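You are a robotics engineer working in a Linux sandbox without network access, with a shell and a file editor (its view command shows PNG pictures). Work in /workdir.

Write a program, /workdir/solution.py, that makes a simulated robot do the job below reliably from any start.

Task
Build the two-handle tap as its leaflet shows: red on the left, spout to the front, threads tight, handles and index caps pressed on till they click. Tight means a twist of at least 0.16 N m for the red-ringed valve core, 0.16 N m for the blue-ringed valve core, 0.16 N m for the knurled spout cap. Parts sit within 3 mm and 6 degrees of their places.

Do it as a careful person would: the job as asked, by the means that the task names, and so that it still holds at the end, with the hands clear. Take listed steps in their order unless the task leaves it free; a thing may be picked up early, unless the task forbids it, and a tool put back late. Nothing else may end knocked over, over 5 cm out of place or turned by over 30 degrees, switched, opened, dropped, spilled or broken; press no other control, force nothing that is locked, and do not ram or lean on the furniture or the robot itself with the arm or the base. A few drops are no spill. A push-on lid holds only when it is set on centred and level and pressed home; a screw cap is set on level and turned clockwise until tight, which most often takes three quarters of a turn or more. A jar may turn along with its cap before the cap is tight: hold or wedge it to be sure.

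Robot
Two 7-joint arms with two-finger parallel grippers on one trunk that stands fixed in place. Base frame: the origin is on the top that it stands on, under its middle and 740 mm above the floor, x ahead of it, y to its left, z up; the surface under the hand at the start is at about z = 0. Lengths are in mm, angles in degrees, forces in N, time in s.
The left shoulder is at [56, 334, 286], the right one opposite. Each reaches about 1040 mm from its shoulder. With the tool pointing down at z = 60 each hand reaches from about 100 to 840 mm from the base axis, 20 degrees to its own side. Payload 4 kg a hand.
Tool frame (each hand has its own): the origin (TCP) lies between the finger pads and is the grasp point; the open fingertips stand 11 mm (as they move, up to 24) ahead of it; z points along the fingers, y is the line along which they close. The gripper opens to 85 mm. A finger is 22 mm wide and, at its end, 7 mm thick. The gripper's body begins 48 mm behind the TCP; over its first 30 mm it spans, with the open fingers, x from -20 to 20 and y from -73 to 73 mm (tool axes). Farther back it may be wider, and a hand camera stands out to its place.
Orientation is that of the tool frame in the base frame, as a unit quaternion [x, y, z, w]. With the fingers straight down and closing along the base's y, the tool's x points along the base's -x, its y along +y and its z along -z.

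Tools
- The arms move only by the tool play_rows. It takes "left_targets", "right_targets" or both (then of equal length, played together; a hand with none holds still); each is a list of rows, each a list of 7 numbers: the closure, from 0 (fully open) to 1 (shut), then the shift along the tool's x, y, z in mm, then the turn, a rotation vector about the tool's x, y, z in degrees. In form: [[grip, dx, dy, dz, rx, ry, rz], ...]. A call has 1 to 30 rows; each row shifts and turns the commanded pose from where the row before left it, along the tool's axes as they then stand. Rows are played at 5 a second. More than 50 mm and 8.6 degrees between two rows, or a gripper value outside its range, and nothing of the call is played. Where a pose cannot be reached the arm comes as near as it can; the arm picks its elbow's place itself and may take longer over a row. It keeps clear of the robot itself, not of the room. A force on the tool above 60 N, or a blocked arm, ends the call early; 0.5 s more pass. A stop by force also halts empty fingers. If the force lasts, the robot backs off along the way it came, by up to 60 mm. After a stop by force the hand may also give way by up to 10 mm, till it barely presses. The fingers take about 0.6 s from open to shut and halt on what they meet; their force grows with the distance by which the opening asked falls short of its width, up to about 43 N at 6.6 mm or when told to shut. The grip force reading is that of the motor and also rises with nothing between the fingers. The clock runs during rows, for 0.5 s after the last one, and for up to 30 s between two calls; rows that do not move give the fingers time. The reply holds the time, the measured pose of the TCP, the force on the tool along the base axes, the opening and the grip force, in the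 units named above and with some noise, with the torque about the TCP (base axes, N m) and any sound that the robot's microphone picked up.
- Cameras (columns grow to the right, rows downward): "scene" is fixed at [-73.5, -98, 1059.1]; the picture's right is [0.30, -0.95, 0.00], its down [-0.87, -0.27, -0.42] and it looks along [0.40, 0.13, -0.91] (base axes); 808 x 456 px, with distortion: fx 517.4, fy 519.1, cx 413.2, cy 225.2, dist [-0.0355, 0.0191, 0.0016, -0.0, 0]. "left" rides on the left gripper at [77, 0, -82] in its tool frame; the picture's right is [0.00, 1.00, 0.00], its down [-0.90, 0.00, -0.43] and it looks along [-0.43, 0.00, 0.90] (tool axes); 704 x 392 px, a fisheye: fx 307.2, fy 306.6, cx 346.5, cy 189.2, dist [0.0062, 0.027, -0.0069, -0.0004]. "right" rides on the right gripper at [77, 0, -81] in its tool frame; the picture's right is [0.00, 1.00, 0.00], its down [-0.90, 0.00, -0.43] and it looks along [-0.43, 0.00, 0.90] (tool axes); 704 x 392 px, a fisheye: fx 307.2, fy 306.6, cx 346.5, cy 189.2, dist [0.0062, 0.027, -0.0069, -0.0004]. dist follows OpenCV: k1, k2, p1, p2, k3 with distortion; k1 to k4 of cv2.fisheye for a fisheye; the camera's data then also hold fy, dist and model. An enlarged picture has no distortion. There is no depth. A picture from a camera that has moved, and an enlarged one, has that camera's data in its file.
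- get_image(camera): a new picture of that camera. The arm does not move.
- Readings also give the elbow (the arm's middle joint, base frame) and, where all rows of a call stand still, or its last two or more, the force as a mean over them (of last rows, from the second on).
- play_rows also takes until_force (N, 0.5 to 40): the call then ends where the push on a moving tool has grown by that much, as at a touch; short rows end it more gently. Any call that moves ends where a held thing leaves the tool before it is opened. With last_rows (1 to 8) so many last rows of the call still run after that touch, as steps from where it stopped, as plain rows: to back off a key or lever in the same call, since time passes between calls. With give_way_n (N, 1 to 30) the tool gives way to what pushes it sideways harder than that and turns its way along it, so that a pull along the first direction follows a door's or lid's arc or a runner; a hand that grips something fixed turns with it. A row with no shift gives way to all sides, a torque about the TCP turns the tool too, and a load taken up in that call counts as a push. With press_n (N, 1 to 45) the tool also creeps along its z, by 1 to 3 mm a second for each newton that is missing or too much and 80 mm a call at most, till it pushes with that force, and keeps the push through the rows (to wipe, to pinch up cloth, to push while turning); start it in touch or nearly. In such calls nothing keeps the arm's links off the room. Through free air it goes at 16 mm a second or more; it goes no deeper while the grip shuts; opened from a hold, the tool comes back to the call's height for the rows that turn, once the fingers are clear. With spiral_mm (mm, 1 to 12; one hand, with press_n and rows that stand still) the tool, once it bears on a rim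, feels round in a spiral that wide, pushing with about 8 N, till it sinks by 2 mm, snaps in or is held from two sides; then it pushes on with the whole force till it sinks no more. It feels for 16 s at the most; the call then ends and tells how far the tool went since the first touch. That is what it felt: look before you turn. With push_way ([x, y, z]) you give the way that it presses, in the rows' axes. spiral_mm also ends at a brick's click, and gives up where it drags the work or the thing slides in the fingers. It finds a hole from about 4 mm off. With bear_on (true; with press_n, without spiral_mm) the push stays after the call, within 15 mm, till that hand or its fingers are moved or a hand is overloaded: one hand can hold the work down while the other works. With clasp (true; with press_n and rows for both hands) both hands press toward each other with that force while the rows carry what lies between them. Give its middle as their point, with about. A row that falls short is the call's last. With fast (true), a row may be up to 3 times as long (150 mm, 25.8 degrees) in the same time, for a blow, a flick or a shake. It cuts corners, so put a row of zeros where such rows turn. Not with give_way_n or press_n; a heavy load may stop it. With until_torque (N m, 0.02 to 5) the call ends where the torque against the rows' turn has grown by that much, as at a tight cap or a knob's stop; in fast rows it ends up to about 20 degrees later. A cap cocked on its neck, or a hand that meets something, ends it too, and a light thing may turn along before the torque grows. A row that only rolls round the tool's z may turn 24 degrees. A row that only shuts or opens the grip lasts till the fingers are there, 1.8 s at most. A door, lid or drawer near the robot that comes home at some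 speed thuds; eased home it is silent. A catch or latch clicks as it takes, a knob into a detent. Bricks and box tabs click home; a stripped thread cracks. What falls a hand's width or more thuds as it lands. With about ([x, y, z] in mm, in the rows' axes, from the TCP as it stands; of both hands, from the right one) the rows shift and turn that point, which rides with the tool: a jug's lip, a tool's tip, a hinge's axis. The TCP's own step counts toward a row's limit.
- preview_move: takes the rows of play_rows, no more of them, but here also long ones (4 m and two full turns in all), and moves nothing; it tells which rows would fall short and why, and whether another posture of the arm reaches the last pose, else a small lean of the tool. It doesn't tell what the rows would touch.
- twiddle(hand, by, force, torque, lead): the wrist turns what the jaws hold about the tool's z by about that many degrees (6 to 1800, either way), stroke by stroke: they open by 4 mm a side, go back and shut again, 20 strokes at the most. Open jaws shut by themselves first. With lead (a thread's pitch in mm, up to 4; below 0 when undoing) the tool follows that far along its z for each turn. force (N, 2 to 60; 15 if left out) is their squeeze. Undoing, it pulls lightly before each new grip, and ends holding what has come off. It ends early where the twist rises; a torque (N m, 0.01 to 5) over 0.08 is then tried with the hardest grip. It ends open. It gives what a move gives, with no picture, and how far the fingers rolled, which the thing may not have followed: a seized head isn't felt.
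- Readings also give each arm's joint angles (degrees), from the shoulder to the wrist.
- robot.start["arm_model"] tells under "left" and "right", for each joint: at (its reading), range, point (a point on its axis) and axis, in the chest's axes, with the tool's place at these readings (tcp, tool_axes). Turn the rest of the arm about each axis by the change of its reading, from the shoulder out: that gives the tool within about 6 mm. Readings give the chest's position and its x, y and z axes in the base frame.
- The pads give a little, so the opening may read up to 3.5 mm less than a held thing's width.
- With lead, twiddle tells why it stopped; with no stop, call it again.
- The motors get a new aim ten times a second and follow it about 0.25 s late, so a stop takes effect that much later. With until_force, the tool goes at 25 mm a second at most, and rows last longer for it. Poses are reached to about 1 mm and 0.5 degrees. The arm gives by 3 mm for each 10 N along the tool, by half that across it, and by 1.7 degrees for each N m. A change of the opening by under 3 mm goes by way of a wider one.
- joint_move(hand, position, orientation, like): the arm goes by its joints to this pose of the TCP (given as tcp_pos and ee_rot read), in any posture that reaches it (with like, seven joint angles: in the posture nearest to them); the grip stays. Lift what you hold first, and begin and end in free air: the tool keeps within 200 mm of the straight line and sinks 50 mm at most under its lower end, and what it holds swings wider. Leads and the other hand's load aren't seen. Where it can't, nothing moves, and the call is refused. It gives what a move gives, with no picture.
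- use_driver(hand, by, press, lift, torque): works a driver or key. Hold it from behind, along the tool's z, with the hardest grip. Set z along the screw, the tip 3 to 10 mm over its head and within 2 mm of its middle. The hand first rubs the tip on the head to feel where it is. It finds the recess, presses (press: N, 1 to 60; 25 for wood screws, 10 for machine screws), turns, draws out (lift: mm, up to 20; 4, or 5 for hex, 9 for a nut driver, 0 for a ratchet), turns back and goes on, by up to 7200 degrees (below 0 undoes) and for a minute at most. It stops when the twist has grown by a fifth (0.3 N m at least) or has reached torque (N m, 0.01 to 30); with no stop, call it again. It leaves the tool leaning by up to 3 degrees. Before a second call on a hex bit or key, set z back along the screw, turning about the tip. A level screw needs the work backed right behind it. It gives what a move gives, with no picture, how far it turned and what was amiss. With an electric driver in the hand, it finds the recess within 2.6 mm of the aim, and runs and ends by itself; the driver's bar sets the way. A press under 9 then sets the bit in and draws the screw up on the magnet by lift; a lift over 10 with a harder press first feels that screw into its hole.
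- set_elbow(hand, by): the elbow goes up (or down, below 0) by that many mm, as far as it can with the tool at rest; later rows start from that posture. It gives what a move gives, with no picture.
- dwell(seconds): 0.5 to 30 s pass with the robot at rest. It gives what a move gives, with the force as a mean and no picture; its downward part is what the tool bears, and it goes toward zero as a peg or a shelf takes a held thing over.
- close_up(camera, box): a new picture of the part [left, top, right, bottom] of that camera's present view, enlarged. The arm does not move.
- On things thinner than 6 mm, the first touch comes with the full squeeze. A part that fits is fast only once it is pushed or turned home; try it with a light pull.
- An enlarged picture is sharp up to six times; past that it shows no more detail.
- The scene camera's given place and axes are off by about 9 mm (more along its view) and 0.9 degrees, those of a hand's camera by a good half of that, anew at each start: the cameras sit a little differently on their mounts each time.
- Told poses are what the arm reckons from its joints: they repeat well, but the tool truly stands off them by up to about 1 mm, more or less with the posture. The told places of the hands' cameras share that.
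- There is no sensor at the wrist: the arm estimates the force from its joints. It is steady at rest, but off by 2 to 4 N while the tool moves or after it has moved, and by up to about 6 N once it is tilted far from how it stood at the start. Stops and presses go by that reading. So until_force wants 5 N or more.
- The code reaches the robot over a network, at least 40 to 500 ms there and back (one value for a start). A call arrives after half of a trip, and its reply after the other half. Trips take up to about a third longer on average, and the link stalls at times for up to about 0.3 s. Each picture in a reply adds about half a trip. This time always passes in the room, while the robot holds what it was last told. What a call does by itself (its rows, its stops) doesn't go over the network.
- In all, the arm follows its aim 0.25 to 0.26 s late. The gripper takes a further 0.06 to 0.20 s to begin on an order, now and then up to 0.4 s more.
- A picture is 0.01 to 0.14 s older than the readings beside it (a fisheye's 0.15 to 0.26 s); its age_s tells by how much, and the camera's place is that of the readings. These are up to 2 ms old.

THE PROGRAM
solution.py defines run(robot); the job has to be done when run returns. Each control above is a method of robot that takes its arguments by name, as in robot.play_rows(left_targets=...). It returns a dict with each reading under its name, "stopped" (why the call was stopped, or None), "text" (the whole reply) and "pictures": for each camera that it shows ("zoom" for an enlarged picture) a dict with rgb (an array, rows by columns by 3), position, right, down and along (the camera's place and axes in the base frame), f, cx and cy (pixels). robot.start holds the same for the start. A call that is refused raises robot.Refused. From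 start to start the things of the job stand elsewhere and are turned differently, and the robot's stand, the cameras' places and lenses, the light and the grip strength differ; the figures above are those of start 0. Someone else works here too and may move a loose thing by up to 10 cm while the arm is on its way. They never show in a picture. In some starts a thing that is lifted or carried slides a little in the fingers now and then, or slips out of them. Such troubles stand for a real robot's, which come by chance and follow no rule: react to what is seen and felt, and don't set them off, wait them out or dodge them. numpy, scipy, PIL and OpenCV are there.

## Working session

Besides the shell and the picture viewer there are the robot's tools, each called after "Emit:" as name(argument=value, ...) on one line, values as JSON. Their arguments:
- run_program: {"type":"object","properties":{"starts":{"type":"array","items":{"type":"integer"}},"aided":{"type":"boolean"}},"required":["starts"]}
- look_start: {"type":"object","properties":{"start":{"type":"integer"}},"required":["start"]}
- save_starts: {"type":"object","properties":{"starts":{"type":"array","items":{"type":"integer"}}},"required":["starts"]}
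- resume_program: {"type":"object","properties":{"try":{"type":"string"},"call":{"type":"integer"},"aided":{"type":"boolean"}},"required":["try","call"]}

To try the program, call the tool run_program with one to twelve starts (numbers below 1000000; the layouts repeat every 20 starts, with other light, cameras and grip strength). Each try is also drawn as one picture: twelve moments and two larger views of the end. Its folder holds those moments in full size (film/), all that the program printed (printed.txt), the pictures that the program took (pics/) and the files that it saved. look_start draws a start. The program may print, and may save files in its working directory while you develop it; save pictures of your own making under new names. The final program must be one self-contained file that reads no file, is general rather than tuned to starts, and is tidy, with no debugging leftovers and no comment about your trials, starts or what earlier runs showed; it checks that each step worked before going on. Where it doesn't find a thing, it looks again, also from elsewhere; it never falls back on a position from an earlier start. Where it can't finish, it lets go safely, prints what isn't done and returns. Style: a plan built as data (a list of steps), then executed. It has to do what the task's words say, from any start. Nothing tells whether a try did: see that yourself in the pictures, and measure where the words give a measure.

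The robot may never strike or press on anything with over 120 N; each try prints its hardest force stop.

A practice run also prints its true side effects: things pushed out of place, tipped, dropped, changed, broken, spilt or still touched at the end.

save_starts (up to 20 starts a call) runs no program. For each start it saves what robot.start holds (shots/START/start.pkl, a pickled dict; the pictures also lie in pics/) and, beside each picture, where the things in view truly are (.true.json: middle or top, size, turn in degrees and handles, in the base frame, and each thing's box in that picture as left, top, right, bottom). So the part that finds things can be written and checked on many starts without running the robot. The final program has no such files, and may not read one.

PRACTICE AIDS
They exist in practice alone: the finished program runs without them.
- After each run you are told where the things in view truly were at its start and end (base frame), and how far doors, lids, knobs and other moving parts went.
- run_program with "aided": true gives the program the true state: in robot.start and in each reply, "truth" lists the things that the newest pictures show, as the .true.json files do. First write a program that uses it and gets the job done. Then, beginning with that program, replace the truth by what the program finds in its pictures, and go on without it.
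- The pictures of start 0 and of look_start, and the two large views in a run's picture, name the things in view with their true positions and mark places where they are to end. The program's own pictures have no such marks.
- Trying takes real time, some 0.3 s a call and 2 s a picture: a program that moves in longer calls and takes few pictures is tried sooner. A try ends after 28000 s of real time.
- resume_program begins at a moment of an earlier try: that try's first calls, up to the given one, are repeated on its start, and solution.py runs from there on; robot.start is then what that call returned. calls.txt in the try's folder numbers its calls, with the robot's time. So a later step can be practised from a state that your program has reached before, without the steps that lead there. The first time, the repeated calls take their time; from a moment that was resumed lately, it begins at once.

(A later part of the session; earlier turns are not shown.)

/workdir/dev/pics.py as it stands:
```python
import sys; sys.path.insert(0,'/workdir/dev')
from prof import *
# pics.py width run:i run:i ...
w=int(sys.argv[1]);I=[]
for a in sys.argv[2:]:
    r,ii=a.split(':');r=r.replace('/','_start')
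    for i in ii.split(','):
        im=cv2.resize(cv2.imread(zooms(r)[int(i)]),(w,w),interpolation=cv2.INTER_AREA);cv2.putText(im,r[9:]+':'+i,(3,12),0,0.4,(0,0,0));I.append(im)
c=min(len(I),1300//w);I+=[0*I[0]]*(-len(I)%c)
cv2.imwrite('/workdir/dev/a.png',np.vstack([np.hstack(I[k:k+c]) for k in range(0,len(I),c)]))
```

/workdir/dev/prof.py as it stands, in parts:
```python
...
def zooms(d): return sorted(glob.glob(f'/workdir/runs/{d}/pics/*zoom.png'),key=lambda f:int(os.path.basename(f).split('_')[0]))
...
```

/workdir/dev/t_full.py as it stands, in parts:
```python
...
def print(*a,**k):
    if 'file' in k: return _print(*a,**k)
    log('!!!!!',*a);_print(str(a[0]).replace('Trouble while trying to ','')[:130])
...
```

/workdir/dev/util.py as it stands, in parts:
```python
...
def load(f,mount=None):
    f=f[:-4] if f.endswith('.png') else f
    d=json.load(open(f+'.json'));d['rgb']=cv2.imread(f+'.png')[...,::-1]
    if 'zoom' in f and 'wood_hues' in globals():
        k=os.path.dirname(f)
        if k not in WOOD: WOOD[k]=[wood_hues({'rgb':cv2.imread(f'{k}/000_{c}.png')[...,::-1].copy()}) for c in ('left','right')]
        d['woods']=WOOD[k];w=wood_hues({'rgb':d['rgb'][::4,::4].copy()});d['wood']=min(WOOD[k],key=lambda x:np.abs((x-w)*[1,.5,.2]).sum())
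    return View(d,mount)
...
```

```bash
cd /workdir; python dev/pics.py 320 032/202:144,145,165,166; for r in 019 020 028 029 031; do for d in runs/${r}_*; do [ -f $d/log.txt ] && awk -v d=$(basename $d) '/=====/{step=$0} /left the tool/{ sub(/===== /,"",step); sub(/ cpu.*/,"",step); match($0,/p\[[^]]*\]/); print d, "|", step, "|", $2, substr($0,RSTART,RLENGTH) }' $d/log.txt; done; done | cut -c1-130; grep -h -E "left the tool|rightly" runs/022_*/printed.txt | cut -c1-110
```

```text
019_start31 | press in the blue index cap | rows p[146.1,35.9,83.2]
020_start49 | screw in the red core | jm p[338.9,137.1,140.0]
020_start49 | screw in the red core | set_down 
020_start49 | screw in the red core | Trouble 
020_start49 | press on the red handle | jm p[354.7,-26.1,190.4]
020_start49 | press on the red handle | Trouble 
020_start49 | press on the red handle | rows p[197.0,124.6,139.8]
020_start49 | press on the blue handle | rows p[344.8,-386.9,135.2]
020_start49 | press on the blue handle | Trouble 
020_start49 | press on the blue handle | jm p[354.4,-173.0,189.9]
020_start49 | press on the blue handle | Trouble 
020_start53 | put on the left shroud | rows p[162.5,-206.8,132.8]
020_start53 | put on the left shroud | Trouble 
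020_start54 | press on the blue handle | jm p[357.3,-33.3,186.7]
020_start54 | press on the blue handle | Trouble 
020_start55 | screw in the blue core | jm p[504.7,-317.9,140.3]
020_start55 | screw in the blue core | set_down 
020_start55 | screw in the blue core | Trouble 
020_start57 | press in the red index cap | jm p[373.8,27.2,182.5]
020_start57 | press in the red index cap | Trouble 
028_start1010 | put on the right shroud | rows p[195.6,-158.9,140.1]
028_start1010 | put on the right shroud | rows p[273.5,142.8,139.9]
028_start1010 | press on the blue handle | jm p[362.6,-201.1,182.8]
028_start1010 | press on the blue handle | Trouble 
028_start1019 | put on the right shroud | rows p[413.5,358.3,139.3]
028_start1019 | put on the spout | jm p[347.1,-151.1,152.4]
028_start1019 | put on the spout | Trouble 
028_start102 | put on the spout | jm p[431.5,-222.4,166.6]
028_start102 | put on the spout | Trouble 
028_start1077 | screw in the blue core | jm p[331.6,-172.7,184.9]
028_start1077 | screw in the blue core | Trouble 
029_start1005 | screw in the red core | rows p[318.3,284.6,129.0]
029_start1005 | screw in the red core | Trouble 
029_start1005 | screw on the spout cap | rows p[377.1,221.1,128.7]
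029_start1005 | screw on the spout cap | Trouble 
029_start1006 | put a seat into the right cup | jm p[134.1,148.9,139.4]
029_start1006 | put a seat into the right cup | Trouble 
029_start1006 | put on the spout | jm p[444.2,-131.7,149.4]
029_start1006 | put on the spout | Trouble 
029_start1012 | put on the spout | jm p[393.9,-105.4,158.1]
029_start1012 | put on the spout | Trouble 
029_start1015 | screw in the blue core | rows p[505.0,-317.4,140.9]
029_start1015 | put on the slide ring | rows p[194.3,-121.1,31.6]
029_start1018 | screw in the blue core | jm p[254.4,-171.5,189.8]
029_start1018 | screw in the blue core | Trouble 
029_start1018 | screw on the spout cap | rows p[402.0,210.1,140.4]
029_start1063 | put on the slide ring | rows p[207.4,174.5,44.8]
029_start1063 | put on the slide ring | Trouble 
031_start1001 | screw in the blue core | rows p[217.5,-77.7,139.8]
031_start1001 | put on the left shroud | rows p[275.2,-168.3,140.6]
031_start1001 | put on the left shroud | rows p[194.7,121.1,140.0]
031_start1001 | put on the slide ring | jm p[335.0,-28.6,181.1]
031_start1001 | put on the slide ring | Trouble 
031_start1001 | put on the spout | rows p[197.3,121.0,139.5]
Trouble while trying to put a seat into the right cup: the right hand did not arrive: stopped (right hand): th
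```

View /workdir/dev/a.png

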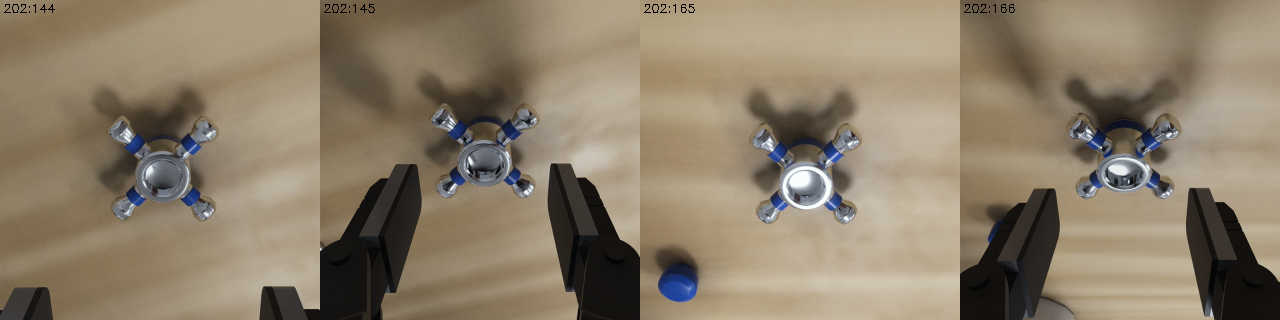

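```bash
cd /workdir; cat src/10_head.py src/75_seek.py
```

```text
"""Builds the two-handle tap of the leaflet with a two-armed robot.

Lengths are in mm, angles in degrees, places in the base frame.
"""
import re
from contextlib import contextmanager, suppress
from dataclasses import dataclass, replace
from itertools import product

import cv2
import numpy as np
from scipy import ndimage
from scipy.optimize import least_squares
from scipy.sparse.csgraph import dijkstra
from scipy.spatial.transform import Rotation

UP = np.array([0.0, 0.0, 1.0])
UPRIGHT = np.eye(3)


class Trouble(Exception):
    """A step did not go as it should."""


# ---------------------------------------------------------------- geometry

def unit(v):
    v = np.asarray(v, float)
    return v / np.maximum(np.linalg.norm(v, axis=-1, keepdims=True), 1e-9)


def turn(axis, angle):
    """Rotation matrices about 'x', 'y' or 'z' for an angle or an array of angles."""
    a = np.radians(np.asarray(angle, float))
    i = "xyz".index(axis)
    j, k = (i + 1) % 3, (i + 2) % 3
    m = np.zeros(a.shape + (3, 3))
    m[..., i, i] = 1
    m[..., j, j] = m[..., k, k] = np.cos(a)
    m[..., k, j], m[..., j, k] = np.sin(a), -np.sin(a)
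    return m


def spin(vector):
    """The rotation matrix of a rotation vector."""
    return Rotation.from_rotvec(vector, degrees=True).as_matrix()


def heading(angle):
    return turn("z", angle)[..., 0]


def bearing(v):
    v = np.asarray(v, float)
    return np.degrees(np.arctan2(v[..., 1], v[..., 0]))


def wrap(angle, period=360.0):
    return (angle + period / 2) % period - period / 2


def angle_between(a, b):
    return float(np.degrees(np.arccos(np.clip(unit(a) @ unit(b), -1, 1))))


def at(xy, z):
    return np.array([xy[0], xy[1], z], float)


def apart(a, b):
    """The distance of two places seen from above."""
    return float(np.hypot(a[0] - b[0], a[1] - b[1]))


def hand_axes(yaw, pitch=0.0, roll=0.0):
    """Tool axes with the fingers down and the camera toward the bearing yaw.

    A pitch above 0 leans the wrist toward the camera's side.
    """
    return turn("z", yaw) @ turn("y", pitch) @ turn("x", np.asarray(roll) + 180.0)


# ---------------------------------------------------------------- looking for the parts

# The stances (reach, inward, height, pitch) of a survey, with the spots (ahead, outward) seen.
SURVEY = (((350, 13, 520, -15), ((480, 390), (380, 70))),
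          ((335, 20, 420, 4), ((170, 400), (130, 130))),
          ((400, 30, 430, -12), ((500, 260), (330, -60))),
          ((300, 2, 400, 0), ((250, 430), (120, 200))))
# How the stances are changed when a survey has been in vain.
SURVEY_SHIFTS = ((0, 0, 0, 0), (60, -2, -50, 10), (-25, 3, 70, 0))
LEANING = turn("y", np.arange(10, 171, 10))


def in_the_open(bench, hand_body, view, parts):
    """Those of the parts seen in a view that stand free on the table with nothing before them."""
    if not parts:
        return []
    feet = np.array([part.foot for part in parts])
    tops = feet + [[0, 0, part.kind.shape.height] for part in parts]
    rays, to_hand = unit(tops - view.origin), hand_body[:, :3] - view.origin
    along = rays @ to_hand.T
    beside = np.sqrt(np.maximum((to_hand ** 2).sum(axis=1) - along ** 2, 0))
    covered = ((along > 30) & (beside < hand_body[:, 3] + 2)).any(axis=1)
    sight = np.concatenate([link_balls(tops, tops - 400 * rays, np.linspace(0, 1, 41), 3),
                            link_balls(feet, tops, (0.5,), 8)], axis=1)
    gaps = np.minimum(bench.room.gaps(sight),
                      gaps_to_blocks(sight, bench.tap_blocks() + bench.robot_blocks()))
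    free = ~covered & (gaps > 0) & (feet[:, :2] > bench.room.low).all(axis=1)
    return [part for part, ok in zip(parts, free) if ok]


def overlap(a, b):
    balls = moved(part_balls(a.kind), a.foot, a.axes)
    return gaps_to_blocks(balls, part_blocks(b)) < -3 or apart(a.middle, b.middle) < 18


@dataclass
class Shot:
    """A picture of a survey, with the hand that took it and the balls that then filled the hand."""
    hand: Hand
    body: np.ndarray
    picture: dict

    @property
    def view(self):
        return View(self.picture, self.hand.mount, self.hand.drift)


def survey(bench, repeats):
    """Looks over the whole table with both hands; from elsewhere when it has to be repeated."""
    shots, shift = [], np.array(SURVEY_SHIFTS[repeats % len(SURVEY_SHIFTS)])
    for pose, spots in SURVEY:
        for hand in bench.hands:
            stance = stance_by_base(hand, *(pose + shift))
            if bench.room:
                bench.swing(stance)
            else:
                hand.swing(stance.solve()[0])
        for hand, (x, y) in product(bench.hands, spots):
            picture = hand.look(at((x, hand.outward * y), 0), 245).picture
            body = moved(hand_balls(hand.opening), hand.place, hand.axes)
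            shots.append(Shot(hand, body, picture))
    return shots


def take_stock(bench, shots):
    """Finds the table, the leaflet and the upright loose parts in the pictures of a survey."""
    bench.room = spot_room([shot.view for shot in shots])
    kinds = list(dict.fromkeys(bench.wanted))
    seen = [replace(part, score=0.7 * part.score) for part in bench.loose]
    for shot in shots:
        for part in in_the_open(bench, shot.body, shot.view, spot_parts(shot.view, kinds)):
            if not any(p.kind is part.kind and overlap(part, p) for p in bench.doubtful):
                fit = fit_resting([shot.view], part.kind.shape, part.foot, part.axes, 6)
                score = part.score * fit.quality + 0.25 * (part.kind.tint != "plain")
                seen.append(Part(part.kind, fit.foot, fit.axes, score))
    bench.loose = []
    for part in sorted(seen, key=lambda part: -part.score):
        if (part.score > 0.25 and bench.lacks(part.kind)
                and not any(overlap(part, other) for other in bench.loose)):
            bench.loose.append(part)


def calibrate(bench, hand):
    """Measures how the camera sits on the hand, and where this arm has the tap's body."""
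    board, pictures, frames, offsets = bench.board, [], [], []
    hand.mount, hand.drift = np.zeros(6), np.zeros(3)
    ahead = bearing(board.middle - hand.chain.shoulder)
    for station, z, yaw in ((MIDDLE, 260, ahead), (MIDDLE, 170, ahead + 120 * hand.outward),
                            (HOT, 170, board.yaw), (COLD, 170, board.yaw),
                            (MIDDLE, 170, ahead - 110 * hand.outward)):
        bench.travel(Stance(hand, board.place(station, z), hand_axes(yaw)))
        hand.rest()
        place = hand.place
        pictures.append(hand.look(board.place(MIDDLE, 75), 105).picture)
        frames.extend(np.hstack([hand.axes, np.eye(3, 2)]))
        offsets.extend(pictures[-1]["position"] - place)
        if len(pictures) == 1:
            hand.mount, board, _ = solve_mount(pictures, hand.mount, board, 30)
    for reach in (22, 3):
        hand.mount, board, worst = solve_mount(pictures, hand.mount, board, reach)
    if worst > 2:
        raise Trouble(f"the {hand.side} camera's pictures of the body disagree")
    numbers = np.linalg.lstsq(np.array(frames), np.array(offsets), rcond=None)[0]
    hand.camera_place, hand.drift = numbers[:3], at(numbers[3:], 0)
    bench.board = hand.board = Board(board.middle - hand.drift, board.yaw)


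def get_ready(bench):
    """Finds the table, the tap's body and the parts, and measures both hands' cameras."""
    bench.first_shots = survey(bench, bench.tries)
    views = [shot.view for shot in bench.first_shots]
    score, board = max(map(spot_board, views), key=lambda found: found[0])
    if score < 0.05:
        raise Trouble("the tap's body was not found")
    bench.board, bench.room = board, spot_room(views)
    for hand in bench.hands:
        calibrate(bench, hand)
    take_stock(bench, bench.first_shots)


def tint_share(view, part):
    """How much of the colour of its kind shows on top of an upright part; 1 is all of it."""
    _, z, inner, outer, enough = part.kind.bands[0]
    marks = [(r, min(z, part.kind.shape.height)) for r in np.linspace(inner, outer, 4)]
    return around(view, tints(view)[part.kind.tint], part.foot, marks).mean() / enough


def look_closely(bench, hand, part, to_beat=0.0):
    """Looks at a loose part from where the hand is; gives how well it shows.

    It is measured anew if that is better than to_beat, and doubted if it is not there.
    """
    kind = part.kind
    view = hand.look(part.foot + part.axes @ kind.shape.centre, 110 if kind is SPOUT else 65)
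    guesses = [part] + [p for p in spot_parts(view, [kind] * int(part.upright))
                        if apart(p.foot, part.foot) < 30]
    if kind.settles_at(180) == 180 and abs(wrap(part.tilt, 180)) < 5:
        guesses += [guess.turned_over() for guess in guesses]
    fit = max((fit_resting([view], kind.shape, p.foot, p.axes, 7, hand.hides) for p in guesses),
              key=lambda fit: fit.quality)
    seen = Part(kind, fit.foot, fit.axes)
    if fit.quality < 0.27 or seen.upright and (fit.quality < 0.45 or tint_share(view, seen) < 0.25):
        bench.doubt(part)
        raise Trouble(f"the {kind.name} is not where it was")
    if fit.quality > to_beat:
        part.foot, part.axes = fit.foot, fit.axes
    return fit.quality


def views_around(bench, hand, place, radius):
    """Views down on a place from up to three sides."""
    views, yaws = [], np.arange(0, 360, 20)
    ahead, axes = bearing(place - hand.chain.shoulder), hand_axes(yaws)
    for side in (-100, 0, 100):
        for back, z in ((0, CRUISE), (0, 200), (60, 240), (120, 280), (170, 330), (220, 380)):
            places = at(place, z) + back * heading(yaws)
            sight = link_balls(place + 0 * places, places + axes @ hand.camera_place,
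                               np.linspace(0.15, 1, 30), 12)
            hidden = gaps_to_blocks(sight, bench.robot_blocks() + bench.blocks()) < 0
            stance = bench.best_stance(hand, places, axes, 85,
                                       0.2 * abs(wrap(yaws - ahead - side)) + 50 * hidden)
            if stance:
                with suppress(Trouble):
                    bench.travel(stance)
                    views.append(hand.look(place, radius))
                break
    return views


def fit_fallen(views, shape, falls, place, reach):
    """The best fit of a shape that lies in one of these ways near a place on the ground."""
    shifts, fits = spread_over(reach, 1.3, *UPRIGHT[:2]), []
    for fall in falls:
        level = abs(fall[2, 2]) > 0.99
        alike = 360 if shape is HUB or not level else 90 if shape is HANDLE else 1
        poses = [(at(place - axes @ shape.centre, place[2] + shape.depth(axes)), axes)
                 for axes in turn("z", np.arange(0, alike, 4 if shape.limbs else 9)) @ fall]
        for pose in search(views, shape, poses, shifts, detail=1.2)[:3]:
            fits.append(fit_resting(views, shape, *pose, 2))
    best = max(fits, key=lambda fit: fit.quality)
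    singly = [fit_resting([view], shape, best.foot, best.axes, 1.5) for view in views]
    return replace(best, quality=np.mean([fit.quality for fit in singly]))


def recognise(bench, views, kind, place):
    """The part of a kind that stands, lies or leans on something near a place, if there is one."""
    grounds = {bench.board.ground(near) for near in place + spread_over(20, 20, *UPRIGHT[:2])}
    best, solids = None, bench.blocks() + bench.robot_blocks()
    for falls, reach, least in (((UPRIGHT, *kind.falls), 26, 0.33), (LEANING, 13, 0.45)):
        for ground in grounds:
            fit = fit_fallen(views, kind.shape, falls, at(place, ground), reach)
            free = gaps_to_blocks(moved(part_balls(kind), fit.foot, fit.axes), solids) > -7
            if free and fit.quality > (best.score + 0.05 if best else least):
                best = Part(kind, fit.foot, fit.axes, fit.quality)
        if kind.shape.limbs or best and best.score > 0.55:
            break
    return best


def examine(bench, kind, place):
    """Looks from several sides for a part of a kind at a place; tells whether it is there."""
    for hand in sorted(bench.hands, key=lambda hand: abs(apart(hand.chain.shoulder, place) - 400)):
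        views = views_around(bench, hand, place, 110 if kind is SPOUT else 65)
        if views:
            part = recognise(bench, views, kind, place)
            bench.loose += [part] if part else []
            return bool(part)
    return False


def seek(bench, kind):
    """Surveys the table again for a missing part, and examines the likeliest places."""
    bench.park_both()
    shots = survey(bench, bench.vain_searches)
    take_stock(bench, shots)
    known = np.vstack([NO_BALLS] + [moved(part_balls(part.kind), part.foot, part.axes)
                                    for part in bench.loose + bench.fitted]) + (0, 0, 0, 6)
    leads = [(part.middle, 0.3) for part in bench.doubtful if part.kind is kind]
    for shot, first in zip(shots, bench.first_shots):
        leads += spot_newcomers(shot.view, first.view, kind, known)
    visited = []
    for place, score in sorted(leads, key=lambda lead: -lead[1]):
        if not bench.lacks(kind) or len(visited) > 2 + bench.tries or score < 0.05:
            break
        if bench.room.holds(place) and all(apart(place, other) > 20 for other in visited):
            visited.append(place)
            examine(bench, kind, place)
    if not bench.stock(kind):
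        bench.vain_searches += 1
        raise Trouble(f"the {kind.name} is nowhere to be seen")
    bench.vain_searches = 0
```

Emit:
run_program(starts=[210,211,212,213,214,215,216,217,218,219])

```text
start 210: the program ran to its end; ended at 1109 s after 384 calls; force stops 0; side effects: none; picture: runs/033_start210/film.png
truly, at the start (base frame, mm): valve seat middle [249.0, -59.0, 7.0], turned -119.0 degrees; chrome shroud middle [197.0, -183.0, 22.0], turned 160.0 degrees; valve seat middle [430.0, -249.0, 7.0], turned -73.0 degrees; chrome shroud middle [203.0, -288.0, 22.0], turned -57.0 degrees; slide ring middle [473.0, 67.0, 10.0], turned -87.0 degrees; swivel spout middle [450.0, -408.0, 40.0], turned 21.0 degrees; red-ringed valve core middle [285.0, 145.0, 23.0], turned -172.0 degrees; red-ringed cross handle middle [353.0, 247.0, 12.0], turned -71.0 degrees; red index cap middle [217.0, 239.0, 8.0], turned 90.0 degrees; blue-ringed valve core middle [274.0, -269.0, 23.0], turned 16.0 degrees; blue-ringed cross handle middle [345.0, -383.0, 12.0], turned -67.0 degrees; blue index cap middle [275.0, -488.0, 8.0], turned -56.0 degrees; knurled spout cap middle [481.0, 253.0, 10.0], turned 78.0 degrees; two-handle tap leaflet middle [633.0, -13.0, 133.0], turned -90.0 degrees; ring rest middle [473.0, 67.0, 4.0], turned -87.0 degrees
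truly, at the end (base frame, mm): valve seat middle [355.0, -28.0, 51.0], turned -136.0 degrees; chrome shroud middle [355.0, -28.0, 66.0], turned 175.0 degrees; valve seat middle [355.0, -172.0, 51.0], turned -54.0 degrees; chrome shroud middle [355.0, -172.0, 66.0], turned 19.0 degrees; slide ring middle [355.0, -100.0, 55.0], turned 137.0 degrees; swivel spout middle [295.0, -100.0, 95.0], turned -90.0 degrees; red-ringed valve core middle [355.0, -28.0, 81.0], turned 176.0 degrees; red-ringed cross handle middle [355.0, -28.0, 102.0], turned -90.0 degrees; red index cap middle [355.0, -28.0, 117.0], turned 61.0 degrees; blue-ringed valve core middle [355.0, -172.0, 81.0], turned 30.0 degrees; blue-ringed cross handle middle [355.0, -172.0, 102.0], turned 0.0 degrees; blue index cap middle [355.0, -172.0, 117.0], turned 4.0 degrees; knurled spout cap middle [355.0, -100.0, 115.0], turned 17.0 degrees
Trouble while trying to screw on the spout cap: the knurled spout cap is not where it was
The tap is built.

start 211: the program ran to its end; ended at 1182 s after 409 calls; force stops 0; side effects: none; picture: runs/033_start211/film.png
truly, at the start (base frame, mm): valve seat middle [283.0, 290.0, 7.0], turned -165.0 degrees; chrome shroud middle [282.0, 217.0, 22.0], turned -102.0 degrees; valve seat middle [190.0, -400.0, 7.0], turned 126.0 degrees; chrome shroud middle [242.0, -235.0, 22.0], turned 9.0 degrees; slide ring middle [402.0, 166.0, 10.0], turned -86.0 degrees; swivel spout middle [381.0, -295.0, 40.0], turned -4.0 degrees; red-ringed valve core middle [170.0, 390.0, 23.0], turned 61.0 degrees; red-ringed cross handle middle [185.0, 173.0, 12.0], turned 0.0 degrees; red index cap middle [166.0, 252.0, 8.0], turned -110.0 degrees; blue-ringed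 valve core middle [156.0, -217.0, 23.0], turned -93.0 degrees; blue-ringed cross handle middle [265.0, -316.0, 12.0], turned -118.0 degrees; blue index cap middle [197.0, -457.0, 8.0], turned -129.0 degrees; knurled spout cap middle [297.0, 151.0, 10.0], turned -76.0 degrees; two-handle tap leaflet middle [554.0, -120.0, 133.0], turned -90.0 degrees; ring rest middle [402.0, 166.0, 4.0], turned -86.0 degrees
truly, at the end (base frame, mm): valve seat middle [305.0, 23.0, 51.0], turned -173.0 degrees; chrome shroud middle [305.0, 23.0, 66.0], turned -113.0 degrees; valve seat middle [305.0, -122.0, 51.0], turned 173.0 degrees; chrome shroud middle [305.0, -122.0, 66.0], turned 62.0 degrees; slide ring middle [305.0, -50.0, 55.0], turned -100.0 degrees; swivel spout middle [245.0, -50.0, 95.0], turned -90.0 degrees; red-ringed valve core middle [305.0, 22.0, 81.0], turned 39.0 degrees; red-ringed cross handle middle [305.0, 22.0, 102.0], turned 0.0 degrees; red index cap middle [305.0, 22.0, 117.0], turned -34.0 degrees; blue-ringed valve core middle [305.0, -122.0, 81.0], turned -67.0 degrees; blue-ringed cross handle middle [305.0, -122.0, 102.0], turned -90.0 degrees; blue index cap middle [305.0, -122.0, 117.0], turned -69.0 degrees; knurled spout cap middle [305.0, -50.0, 115.0], turned -94.0 degrees
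The tap is built.

start 212: the program ran to its end; ended at 1288 s after 396 calls; force stops 0; side effects: none; picture: runs/033_start212/film.png
truly, at the start (base frame, mm): valve seat middle [401.0, 328.0, 7.0], turned 115.0 degrees; chrome shroud middle [171.0, 133.0, 22.0], turned -47.0 degrees; valve seat middle [252.0, -379.0, 7.0], turned 9.0 degrees; chrome shroud middle [173.0, 62.0, 22.0], turned -84.0 degrees; slide ring middle [316.0, 238.0, 10.0], turned -119.0 degrees; swivel spout middle [405.0, -245.0, 40.0], turned -1.0 degrees; red-ringed valve core middle [231.0, 528.0, 23.0], turned 38.0 degrees; red-ringed cross handle middle [341.0, 400.0, 12.0], turned -71.0 degrees; red index cap middle [274.0, 379.0, 8.0], turned 46.0 degrees; blue-ringed valve core middle [0.0, -214.0, 23.0], turned 120.0 degrees; blue-ringed cross handle middle [255.0, -215.0, 12.0], turned 152.0 degrees; blue index cap middle [134.0, -325.0, 8.0], turned -51.0 degrees; knurled spout cap middle [424.0, 389.0, 10.0], turned -105.0 degrees; two-handle tap leaflet middle [553.0, 87.0, 133.0], turned -94.0 degrees; ring rest middle [316.0, 238.0, 4.0], turned -119.0 degrees
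truly, at the end (base frame, mm): valve seat middle [305.0, 122.0, 51.0], turned 58.0 degrees; chrome shroud middle [305.0, 123.0, 66.0], turned -62.0 degrees; valve seat middle [305.0, -22.0, 51.0], turned 87.0 degrees; chrome shroud middle [305.0, -22.0, 66.0], turned -107.0 degrees; slide ring middle [305.0, 50.0, 55.0], turned 148.0 degrees; swivel spout middle [245.0, 49.0, 95.0], turned -89.0 degrees; red-ringed valve core middle [305.0, 122.0, 81.0], turned -45.0 degrees; red-ringed cross handle middle [305.0, 122.0, 102.0], turned -90.0 degrees; red index cap middle [305.0, 122.0, 117.0], turned 54.0 degrees; blue-ringed valve core middle [305.0, -22.0, 81.0], turned -124.0 degrees; blue-ringed cross handle middle [305.0, -22.0, 102.0], turned -180.0 degrees; blue index cap middle [305.0, -22.0, 118.0], turned -28.0 degrees; knurled spout cap middle [305.0, 50.0, 115.0], turned -162.0 degrees
The tap is built.

start 213: the program ran to its end; ended at 1193 s after 400 calls; force stops 0; side effects: none; picture: runs/033_start213/film.png
truly, at the start (base frame, mm): valve seat middle [249.0, -110.0, 7.0], turned 117.0 degrees; chrome shroud middle [427.0, 270.0, 22.0], turned -68.0 degrees; valve seat middle [240.0, -448.0, 7.0], turned -18.0 degrees; chrome shroud middle [162.0, -206.0, 22.0], turned -158.0 degrees; slide ring middle [402.0, 172.0, 10.0], turned -82.0 degrees; swivel spout middle [467.0, -400.0, 40.0], turned -14.0 degrees; red-ringed valve core middle [203.0, -36.0, 23.0], turned -32.0 degrees; red-ringed cross handle middle [301.0, 156.0, 12.0], turned -108.0 degrees; red index cap middle [175.0, 241.0, 8.0], turned 39.0 degrees; blue-ringed valve core middle [398.0, -269.0, 23.0], turned 34.0 degrees; blue-ringed cross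 handle middle [347.0, -467.0, 12.0], turned -21.0 degrees; blue index cap middle [253.0, -510.0, 8.0], turned 104.0 degrees; knurled spout cap middle [518.0, 191.0, 10.0], turned -19.0 degrees; two-handle tap leaflet middle [625.0, -115.0, 133.0], turned -92.0 degrees; ring rest middle [402.0, 172.0, 4.0], turned -82.0 degrees
truly, at the end (base frame, mm): valve seat middle [355.0, -27.0, 51.0], turned 92.0 degrees; chrome shroud middle [355.0, -172.0, 66.0], turned -113.0 degrees; valve seat middle [355.0, -172.0, 51.0], turned 46.0 degrees; chrome shroud middle [356.0, -28.0, 66.0], turned -129.0 degrees; slide ring middle [355.0, -100.0, 55.0], turned -120.0 degrees; swivel spout middle [295.0, -100.0, 95.0], turned -90.0 degrees; red-ringed valve core middle [355.0, -28.0, 81.0], turned -51.0 degrees; red-ringed cross handle middle [355.0, -28.0, 102.0], turned -90.0 degrees; red index cap middle [355.0, -28.0, 117.0], turned -1.0 degrees; blue-ringed valve core middle [355.0, -172.0, 81.0], turned 53.0 degrees; blue-ringed cross handle middle [355.0, -172.0, 102.0], turned 90.0 degrees; blue index cap middle [355.0, -172.0, 117.0], turned 179.0 degrees; knurled spout cap middle [355.0, -100.0, 115.0], turned -48.0 degrees
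Trouble while trying to put a seat into the right cup: the valve seat is not where it was
The tap is built.

start 214: the program ran to its end; ended at 1081 s after 351 calls; force stops 0; side effects: none; picture: runs/033_start214/film.png
truly, at the start (base frame, mm): valve seat middle [539.0, 409.0, 7.0], turned -131.0 degrees; chrome shroud middle [270.0, 131.0, 22.0], turned -10.0 degrees; valve seat middle [371.0, -134.0, 7.0], turned 144.0 degrees; chrome shroud middle [225.0, -39.0, 22.0], turned 167.0 degrees; slide ring middle [422.0, 220.0, 10.0], turned -87.0 degrees; swivel spout middle [512.0, -265.0, 40.0], turned -154.0 degrees; red-ringed valve core middle [448.0, 14.0, 23.0], turned -111.0 degrees; red-ringed cross handle middle [377.0, 349.0, 12.0], turned -59.0 degrees; red index cap middle [159.0, 344.0, 8.0], turned -152.0 degrees; blue-ringed valve core middle [448.0, -137.0, 23.0], turned 117.0 degrees; blue-ringed cross handle middle [341.0, -222.0, 12.0], turned -119.0 degrees; blue index cap middle [310.0, -289.0, 8.0], turned -79.0 degrees; knurled spout cap middle [576.0, 321.0, 10.0], turned -78.0 degrees; ring rest middle [422.0, 220.0, 4.0], turned -87.0 degrees; two-handle tap leaflet middle [616.0, 57.0, 133.0], turned -90.0 degrees
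truly, at the end (base frame, mm): valve seat middle [355.0, -22.0, 51.0], turned 167.0 degrees; chrome shroud middle [356.0, 122.0, 66.0], turned 0.0 degrees; valve seat middle [355.0, 122.0, 51.0], turned 157.0 degrees; chrome shroud middle [356.0, -22.0, 66.0], turned -172.0 degrees; slide ring middle [355.0, 50.0, 55.0], turned -118.0 degrees; swivel spout middle [295.0, 50.0, 95.0], turned -90.0 degrees; red-ringed valve core middle [355.0, 122.0, 81.0], turned -109.0 degrees; red-ringed cross handle middle [355.0, 122.0, 102.0], turned -90.0 degrees; red index cap middle [355.0, 122.0, 117.0], turned 107.0 degrees; blue-ringed valve core middle [355.0, -22.0, 81.0], turned 142.0 degrees; blue-ringed cross handle middle [355.0, -22.0, 102.0], turned -90.0 degrees; blue index cap middle [355.0, -22.0, 117.0], turned -65.0 degrees; knurled spout cap middle [355.0, 50.0, 115.0], turned 179.0 degrees
The tap is built.

start 215: the program ran to its end; ended at 1172 s after 409 calls; force stops 0; side effects: none; picture: runs/033_start215/film.png
truly, at the start (base frame, mm): valve seat middle [137.0, 157.0, 7.0], turned 25.0 degrees; chrome shroud middle [194.0, 67.0, 22.0], turned -123.0 degrees; valve seat middle [235.0, -143.0, 7.0], turned -18.0 degrees; chrome shroud middle [226.0, -327.0, 22.0], turned 36.0 degrees; slide ring middle [445.0, 247.0, 10.0], turned -67.0 degrees; swivel spout middle [436.0, -189.0, 40.0], turned -5.0 degrees; red-ringed valve core middle [236.0, 381.0, 23.0], turned -104.0 degrees; red-ringed cross handle middle [393.0, 340.0, 12.0], turned -155.0 degrees; red index cap middle [305.0, 224.0, 8.0], turned 171.0 degrees; blue-ringed valve core middle [505.0, -318.0, 23.0], turned -8.0 degrees; blue-ringed cross handle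 middle [320.0, -293.0, 12.0], turned 7.0 degrees; blue index cap middle [175.0, -265.0, 8.0], turned 78.0 degrees; knurled spout cap middle [371.0, 232.0, 10.0], turned 54.0 degrees; two-handle tap leaflet middle [603.0, 15.0, 133.0], turned -88.0 degrees; ring rest middle [445.0, 247.0, 4.0], turned -67.0 degrees
truly, at the end (base frame, mm): valve seat middle [355.0, 72.0, 51.0], turned 3.0 degrees; chrome shroud middle [355.0, 72.0, 66.0], turned -116.0 degrees; valve seat middle [355.0, -72.0, 51.0], turned -22.0 degrees; chrome shroud middle [355.0, -72.0, 66.0], turned 21.0 degrees; slide ring middle [355.0, 0.0, 55.0], turned -76.0 degrees; swivel spout middle [295.0, 0.0, 95.0], turned -90.0 degrees; red-ringed valve core middle [355.0, 72.0, 81.0], turned -156.0 degrees; red-ringed cross handle middle [355.0, 72.0, 102.0], turned -180.0 degrees; red index cap middle [355.0, 72.0, 118.0], turned 156.0 degrees; blue-ringed valve core middle [355.0, -72.0, 81.0], turned 28.0 degrees; blue-ringed cross handle middle [355.0, -72.0, 102.0], turned 0.0 degrees; blue index cap middle [355.0, -72.0, 117.0], turned 92.0 degrees; knurled spout cap middle [355.0, 0.0, 115.0], turned 28.0 degrees
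Trouble while trying to screw on the spout cap: the knurled spout cap is not rightly between the fingers
The tap is built.

start 216: the program ran to its end; ended at 1122 s after 412 calls; force stops 0; side effects: none; picture: runs/033_start216/film.png
truly, at the start (base frame, mm): valve seat middle [239.0, 106.0, 7.0], turned 38.0 degrees; chrome shroud middle [219.0, -56.0, 22.0], turned 155.0 degrees; valve seat middle [201.0, -298.0, 7.0], turned -50.0 degrees; chrome shroud middle [144.0, 54.0, 22.0], turned 75.0 degrees; slide ring middle [437.0, 212.0, 10.0], turned -92.0 degrees; swivel spout middle [434.0, -190.0, 40.0], turned -5.0 degrees; red-ringed valve core middle [191.0, 305.0, 23.0], turned -116.0 degrees; red-ringed cross handle middle [288.0, 223.0, 12.0], turned -64.0 degrees; red index cap middle [256.0, 306.0, 8.0], turned -90.0 degrees; blue-ringed valve core middle [335.0, -398.0, 23.0], turned -15.0 degrees; blue-ringed cross handle middle [292.0, -179.0, 12.0], turned -38.0 degrees; blue index cap middle [385.0, -313.0, 8.0], turned -17.0 degrees; knurled spout cap middle [423.0, 295.0, 10.0], turned -43.0 degrees; two-handle tap leaflet middle [596.0, -18.0, 133.0], turned -91.0 degrees; ring rest middle [437.0, 212.0, 4.0], turned -92.0 degrees
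truly, at the end (base frame, mm): valve seat middle [356.0, 72.0, 51.0], turned 88.0 degrees; chrome shroud middle [355.0, 72.0, 66.0], turned 173.0 degrees; valve seat middle [355.0, -72.0, 51.0], turned 1.0 degrees; chrome shroud middle [355.0, -72.0, 66.0], turned 49.0 degrees; slide ring middle [355.0, 0.0, 55.0], turned -74.0 degrees; swivel spout middle [295.0, 0.0, 95.0], turned -90.0 degrees; red-ringed valve core middle [355.0, 72.0, 81.0], turned -155.0 degrees; red-ringed cross handle middle [355.0, 72.0, 102.0], turned -90.0 degrees; red index cap middle [355.0, 72.0, 117.0], turned -105.0 degrees; blue-ringed valve core middle [355.0, -72.0, 81.0], turned 36.0 degrees; blue-ringed cross handle middle [355.0, -72.0, 102.0], turned 0.0 degrees; blue index cap middle [355.0, -72.0, 117.0], turned 28.0 degrees; knurled spout cap middle [355.0, 0.0, 115.0], turned -85.0 degrees
Trouble while trying to put on the spout: the right hand did not arrive: stopped (right hand): the held thing left the tool; the commanded pose is now the measured one
The tap is built.

start 217: the program ran to its end; ended at 1141 s after 353 calls; force stops 0; side effects: none; picture: runs/033_start217/film.png
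truly, at the start (base frame, mm): valve seat middle [247.0, 86.0, 7.0], turned -80.0 degrees; chrome shroud middle [455.0, -2.0, 22.0], turned 65.0 degrees; valve seat middle [242.0, -338.0, 7.0], turned 174.0 degrees; chrome shroud middle [263.0, -210.0, 22.0], turned 170.0 degrees; slide ring middle [427.0, 139.0, 10.0], turned -69.0 degrees; swivel spout middle [474.0, -355.0, 40.0], turned -4.0 degrees; red-ringed valve core middle [575.0, 263.0, 23.0], turned 87.0 degrees; red-ringed cross handle middle [340.0, 212.0, 12.0], turned -72.0 degrees; red index cap middle [327.0, 290.0, 8.0], turned 160.0 degrees; blue-ringed valve core middle [228.0, -84.0, 23.0], turned -98.0 degrees; blue-ringed cross handle middle [349.0, -300.0, 12.0], turned -16.0 degrees; blue index cap middle [281.0, -379.0, 8.0], turned -97.0 degrees; knurled spout cap middle [461.0, 219.0, 10.0], turned -177.0 degrees; ring rest middle [427.0, 139.0, 4.0], turned -69.0 degrees; two-handle tap leaflet middle [615.0, -79.0, 133.0], turned -91.0 degrees
truly, at the end (base frame, mm): valve seat middle [355.0, -28.0, 51.0], turned -115.0 degrees; chrome shroud middle [355.0, -28.0, 66.0], turned 104.0 degrees; valve seat middle [355.0, -172.0, 51.0], turned -163.0 degrees; chrome shroud middle [355.0, -172.0, 66.0], turned -173.0 degrees; slide ring middle [355.0, -100.0, 55.0], turned -60.0 degrees; swivel spout middle [295.0, -100.0, 95.0], turned -90.0 degrees; red-ringed valve core middle [355.0, -28.0, 81.0], turned 37.0 degrees; red-ringed cross handle middle [355.0, -28.0, 102.0], turned -90.0 degrees; red index cap middle [355.0, -28.0, 117.0], turned 115.0 degrees; blue-ringed valve core middle [355.0, -172.0, 81.0], turned -79.0 degrees; blue-ringed cross handle middle [355.0, -172.0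, 102.0], turned 0.0 degrees; blue index cap middle [355.0, -172.0, 117.0], turned -52.0 degrees; knurled spout cap middle [355.0, -100.0, 115.0], turned 142.0 degrees
The tap is built.

start 218: the program ran to its end; ended at 2206 s after 786 calls; force stops 0; side effects: mixer button cold on the floor; picture: runs/033_start218/film.png
truly, at the start (base frame, mm): valve seat middle [400.0, 259.0, 7.0], turned -36.0 degrees; chrome shroud middle [154.0, -2.0, 22.0], turned -156.0 degrees; valve seat middle [189.0, -274.0, 7.0], turned 133.0 degrees; chrome shroud middle [63.0, -137.0, 22.0], turned -84.0 degrees; slide ring middle [360.0, 95.0, 10.0], turned -84.0 degrees; swivel spout middle [355.0, -359.0, 40.0], turned 0.0 degrees; red-ringed valve core middle [499.0, 262.0, 23.0], turned -26.0 degrees; red-ringed cross handle middle [266.0, 188.0, 12.0], turned -91.0 degrees; red index cap middle [128.0, 255.0, 8.0], turned 100.0 degrees; blue-ringed valve core middle [348.0, -248.0, 23.0], turned 24.0 degrees; blue-ringed cross handle middle [233.0, -398.0, 12.0], turned 14.0 degrees; blue index cap middle [257.0, -484.0, 8.0], turned -85.0 degrees; knurled spout cap middle [244.0, 80.0, 10.0], turned -75.0 degrees; two-handle tap leaflet middle [511.0, -166.0, 133.0], turned -85.0 degrees; ring rest middle [360.0, 95.0, 4.0], turned -84.0 degrees
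truly, at the end (base frame, mm): valve seat middle [255.0, -173.0, 51.0], turned -99.0 degrees; chrome shroud middle [255.0, -28.0, 66.0], turned -178.0 degrees; valve seat middle [255.0, -28.0, 51.0], turned 152.0 degrees; chrome shroud middle [255.0, -172.0, 66.0], turned -117.0 degrees; slide ring middle [255.0, -100.0, 55.0], turned 165.0 degrees; swivel spout middle [195.0, -100.0, 95.0], turned -90.0 degrees; red-ringed valve core middle [255.0, -28.0, 81.0], turned -74.0 degrees; red-ringed cross handle middle [255.0, -28.0, 102.0], turned -90.0 degrees; red index cap middle [255.0, -28.0, 117.0], turned 70.0 degrees; blue-ringed valve core middle [255.0, -172.0, 81.0], turned 50.0 degrees; blue-ringed cross handle middle [255.0, -172.0, 102.0], turned 89.0 degrees; blue index cap middle [-39.0, -659.0, -732.0], turned -28.0 degrees; knurled spout cap middle [255.0, -100.0, 115.0], turned -80.0 degrees
Trouble while trying to put on the right shroud: the chrome shroud is not rightly between the fingers
Trouble while trying to press in the blue index cap: the right hand did not arrive: stopped (right hand): the held thing left the tool; the commanded pose is now the measured one
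Trouble while trying to press in the blue index cap: there is no room to grip the blue index cap
Trouble while trying to press in the blue index cap: the blue index cap has moved
Trouble while trying to press in the blue index cap: there is no room to grip the blue index cap
Trouble while trying to press in the blue index cap: the blue index cap is not where it was
Trouble while trying to press in the blue index cap: the blue index cap is not where it was
Trouble while trying to press in the blue index cap: the blue index cap is not where it was
Trouble while trying to press in the blue index cap: the blue index cap has moved
Trouble while trying to press in the blue index cap: there is no room to grip the blue index cap
Trouble while trying to press in the blue index cap: the blue index cap has moved
Not done: press in the blue index cap; see that the spout is still to the front

start 219: the program ran to its end; ended at 1286 s after 408 calls; force stops 0; side effects: none; picture: runs/033_start219/film.png
truly, at the start (base frame, mm): valve seat middle [58.0, 62.0, 7.0], turned 18.0 degrees; chrome shroud middle [169.0, 465.0, 22.0], turned 155.0 degrees; valve seat middle [300.0, -188.0, 7.0], turned 147.0 degrees; chrome shroud middle [5.0, -116.0, 22.0], turned -12.0 degrees; slide ring middle [308.0, 263.0, 10.0], turned -99.0 degrees; swivel spout middle [355.0, -259.0, 40.0], turned 0.0 degrees; red-ringed valve core middle [345.0, -15.0, 23.0], turned 52.0 degrees; red-ringed cross handle middle [281.0, 378.0, 12.0], turned -79.0 degrees; red index cap middle [208.0, 302.0, 8.0], turned 54.0 degrees; blue-ringed valve core middle [189.0, 18.0, 23.0], turned 65.0 degrees; blue-ringed cross handle middle [157.0, -199.0, 12.0], turned 76.0 degrees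; blue index cap middle [267.0, -384.0, 8.0], turned 33.0 degrees; knurled spout cap middle [451.0, 249.0, 10.0], turned 72.0 degrees; two-handle tap leaflet middle [502.0, -17.0, 133.0], turned -87.0 degrees; ring rest middle [308.0, 263.0, 4.0], turned -99.0 degrees
truly, at the end (base frame, mm): valve seat middle [256.0, 72.0, 51.0], turned -14.0 degrees; chrome shroud middle [255.0, -72.0, 66.0], turned 25.0 degrees; valve seat middle [255.0, -72.0, 51.0], turned 160.0 degrees; chrome shroud middle [255.0, 72.0, 66.0], turned -6.0 degrees; slide ring middle [255.0, 0.0, 55.0], turned -166.0 degrees; swivel spout middle [195.0, -1.0, 95.0], turned -89.0 degrees; red-ringed valve core middle [255.0, 72.0, 81.0], turned 72.0 degrees; red-ringed cross handle middle [255.0, 72.0, 102.0], turned -90.0 degrees; red index cap middle [255.0, 72.0, 117.0], turned -11.0 degrees; blue-ringed valve core middle [255.0, -72.0, 81.0], turned 54.0 degrees; blue-ringed cross handle middle [255.0, -72.0, 102.0], turned 90.0 degrees; blue index cap middle [255.0, -72.0, 117.0], turned 60.0 degrees; knurled spout cap middle [255.0, 0.0, 115.0], turned 72.0 degrees
The tap is built.
```

```bash
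cd /workdir; awk '{ if ($4=="close_up") n++; if ($4=="dwell" || $4=="twiddle") printf "%s:%s:%s#%d  ", $1,$2,substr($4,1,2), n }' runs/033_start218/calls.txt; echo; awk '$4=="close_up"' runs/033_start218/calls.txt | wc -l; cat dev/t_latch.py
```

```text
27:44.8:dw#16  30:53.6:dw#17  33:58.7:dw#18  36:61.9:dw#19  39:72.9:dw#20  43:89.0:dw#21  46:97.7:dw#22  49:102.9:dw#23  52:105.8:dw#24  55:115.4:dw#25  125:338.1:tw#39  126:365.0:tw#39  127:377.5:tw#39  146:474.9:tw#43  147:527.2:tw#43  148:539.4:tw#43  180:598.4:dw#50  307:960.0:tw#90  308:1014.6:tw#90  309:1026.8:tw#90  443:1273.3:dw#112  
287
def run(robot):
    S=robot.start
    side='left' if S['left_tcp_pos'][2]<S['right_tcp_pos'][2] else 'right'
    def show(tag,r):
        T=[(t['name'][:12],t['centre'],t['tilt'],t.get('foot_top_z')) for t in r.get('truth') or [] if 'index' in t['name'] or 'handle' in t['name'] and 'leaf' not in t['name']] if tag=='look' else ''
        print(tag,r.get(side+'_tcp_pos'),r.get(side+'_contact_force'),r.get(side+'_opening'),re.findall(r'heard:.*',r['text']),T)
        return r
    def rows(tag,R,**k): return show(tag,robot.play_rows(**{side+'_targets':R},**k))
    def look(): show('look',robot.get_image(camera=side))
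    show('start',S);look()
    z=S[side+'_tcp_pos'][2]
    rows('shut',[[1,0,0,0,0,0,0]])
    rows('down',[[1,0,0,(z-158)/8,0,0,0]]*8)
    r=rows('touch',[[1,0,0,1,0,0,0]]*12,until_force=5)
    for f in (10,20,35): r=rows('press',[[1,0,0,0,0,0,0]]*10,press_n=f)
    r=rows('up',[[1,0,0,-4,0,0,0]]*13)
    r=rows('open',[[0.55,0,0,0,0,0,0]]);look()
    z=r[side+'_tcp_pos'][2]
    rows('down',[[0.55,0,0,(z-140)/10,0,0,0]]*10)
    rows('grip',[[1,0,0,0,0,0,0]])
    for k in range(5): rows('pull',[[1,0,0,-1,0,0,0]]*2)
```

```bash
cd /workdir; awk '{ if ($4=="close_up") n++; if ($1>432) printf "%s ", ($4=="close_up"? "#" n-1 : substr($4,1,1)) }' runs/033_start218/calls.txt; echo; python - <<'E'
import sys,json; sys.path.insert(0,'dev')
from prof import *
Z=zooms('033_start218')
for i in list(range(109,116))+list(range(131,175)):
    j=json.load(open(Z[i].replace('.png','.json')));p=np.array(j['position']);a=np.array(j['along']);print(i,np.round(p).astype(int).tolist(),np.round(p-a*p[2]/a[2])[:2].astype(int).tolist(),end=' | ')
E
```

```text
p j #110 j p #111 p p p j d p j #112 j #113 j #114 j j j #115 #116 #117 #118 j j #119 #120 #121 #122 j j #123 #124 #125 #126 j j #127 #128 #129 #130 j j #131 j #132 j j #133 j j #134 j #135 j j #136 j j #137 j #138 j #139 j j #140 j #141 j #142 j j #143 j #144 j #145 j j j #146 #147 #148 #149 j j #150 #151 #152 #153 j j #154 #155 #156 #157 j j #158 #159 #160 #161 j j #162 j #163 j #164 p j #165 j p #166 p p j #167 j #168 j #169 j j j #170 #171 #172 #173 j j #174 #175 #176 #177 j j #178 #179 #180 #181 j j #182 #183 #184 #185 j j #186 j #187 j #188 p j j #189 j p #190 p p j #191 j #192 j #193 j j j #194 #195 #196 #197 j j #198 #199 #200 #201 j j #202 #203 #204 #205 j j #206 #207 #208 #209 j j #210 j #211 j #212 p j #213 j p #214 p p j #215 j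 #216 j #217 j j j #218 #219 #220 #221 j j #222 #223 #224 #225 j j #226 #227 #228 #229 j j #230 #231 #232 #233 j j #234 j #235 j #236 p j #237 j p #238 p p j #239 j #240 j #241 j j j #242 #243 #244 #245 j j #246 #247 #248 #249 j j #250 #251 #252 #253 j j #254 #255 #256 #257 j j #258 j #259 j #260 p j j #261 j p #262 p p j #263 j #264 j #265 j j j #266 #267 #268 #269 j j #270 #271 #272 #273 j j #274 #275 #276 #277 j j #278 #279 #280 #281 j j #282 j #283 j #284 p j j #285 j p #286 p p j 
109 [331, -28, 272] [201, -27] | 110 [261, -567, 222] [254, -461] | 111 [294, -556, 140] [263, -497] | 112 [329, -158, 281] [198, -182] | 113 [268, -97, 282] [244, -228] | 114 [292, -239, 281] [225, -121] | 115 [451, 240, 619] [340, 268] | 131 [203, -138, 221] [284, -68] | 132 [300, -154, 222] [247, -62] | 133 [320, -38, 222] [240, -106] | 134 [336, -220, 222] [283, -128] | 135 [374, -153, 222] [268, -153] | 136 [310, -77, 221] [293, -181] | 137 [86, -11, 222] [192, -10] | 138 [176, -86, 221] [158, 18] | 139 [236, 15, 221] [136, -20] | 140 [368, -31, 222] [270, 5] | 141 [335, 62, 221] [283, -28] | 142 [310, 72, 222] [292, -32] | 143 [326, -147, 282] [199, -191] | 144 [254, -95, 281] [254, -229] | 145 [304, -232, 281] [217, -127] | 146 [452, 241, 619] [340, 266] | 147 [452, 241, 619] [340, 266] | 148 [451, -240, 619] [340, -264] | 149 [451, -240, 619] [340, -264] | 150 [450, 189, 496] [189, 286] | 151 [450, 189, 496] [189, 286] | 152 [451, -188, 496] [188, -281] | 153 [451, -188, 496] [188, -281] | 154 [456, 102, 526] [345, 166] | 155 [456, 102, 526] [345, 166] | 156 [456, -101, 525] [348, -164] | 157 [456, -101, 526] [348, -164] | 158 [436, 318, 482] [205, 328] | 159 [436, 318, 482] [205, 328] | 160 [435, -317, 481] [207, -324] | 161 [435, -317, 481] [207, -324] | 162 [348, -37, 222] [249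, 0] | 163 [348, -37, 222] [249, 0] | 164 [336, 39, 222] [255, -29] | 165 [401, -17, 213] [25, -34] | 166 [408, -20, 120] [196, -13] | 167 [312, -122, 282] [210, -207] | 168 [227, -99, 282] [273, -224] | 169 [320, -210, 282] [204, -141] | 170 [451, 241, 619] [341, 266] | 171 [451, 241, 619] [341, 266] | 172 [452, -240, 619] [338, -264] | 173 [452, -240, 619] [338, -264] | 174 [450, 188, 496] [189, 287] | 
```

```bash
cd /workdir; python dev/pics.py 260 033/218:110,111,112,131,137,140,141,162,165,166,189,190,213,214,286
```

```text
(no output)
```

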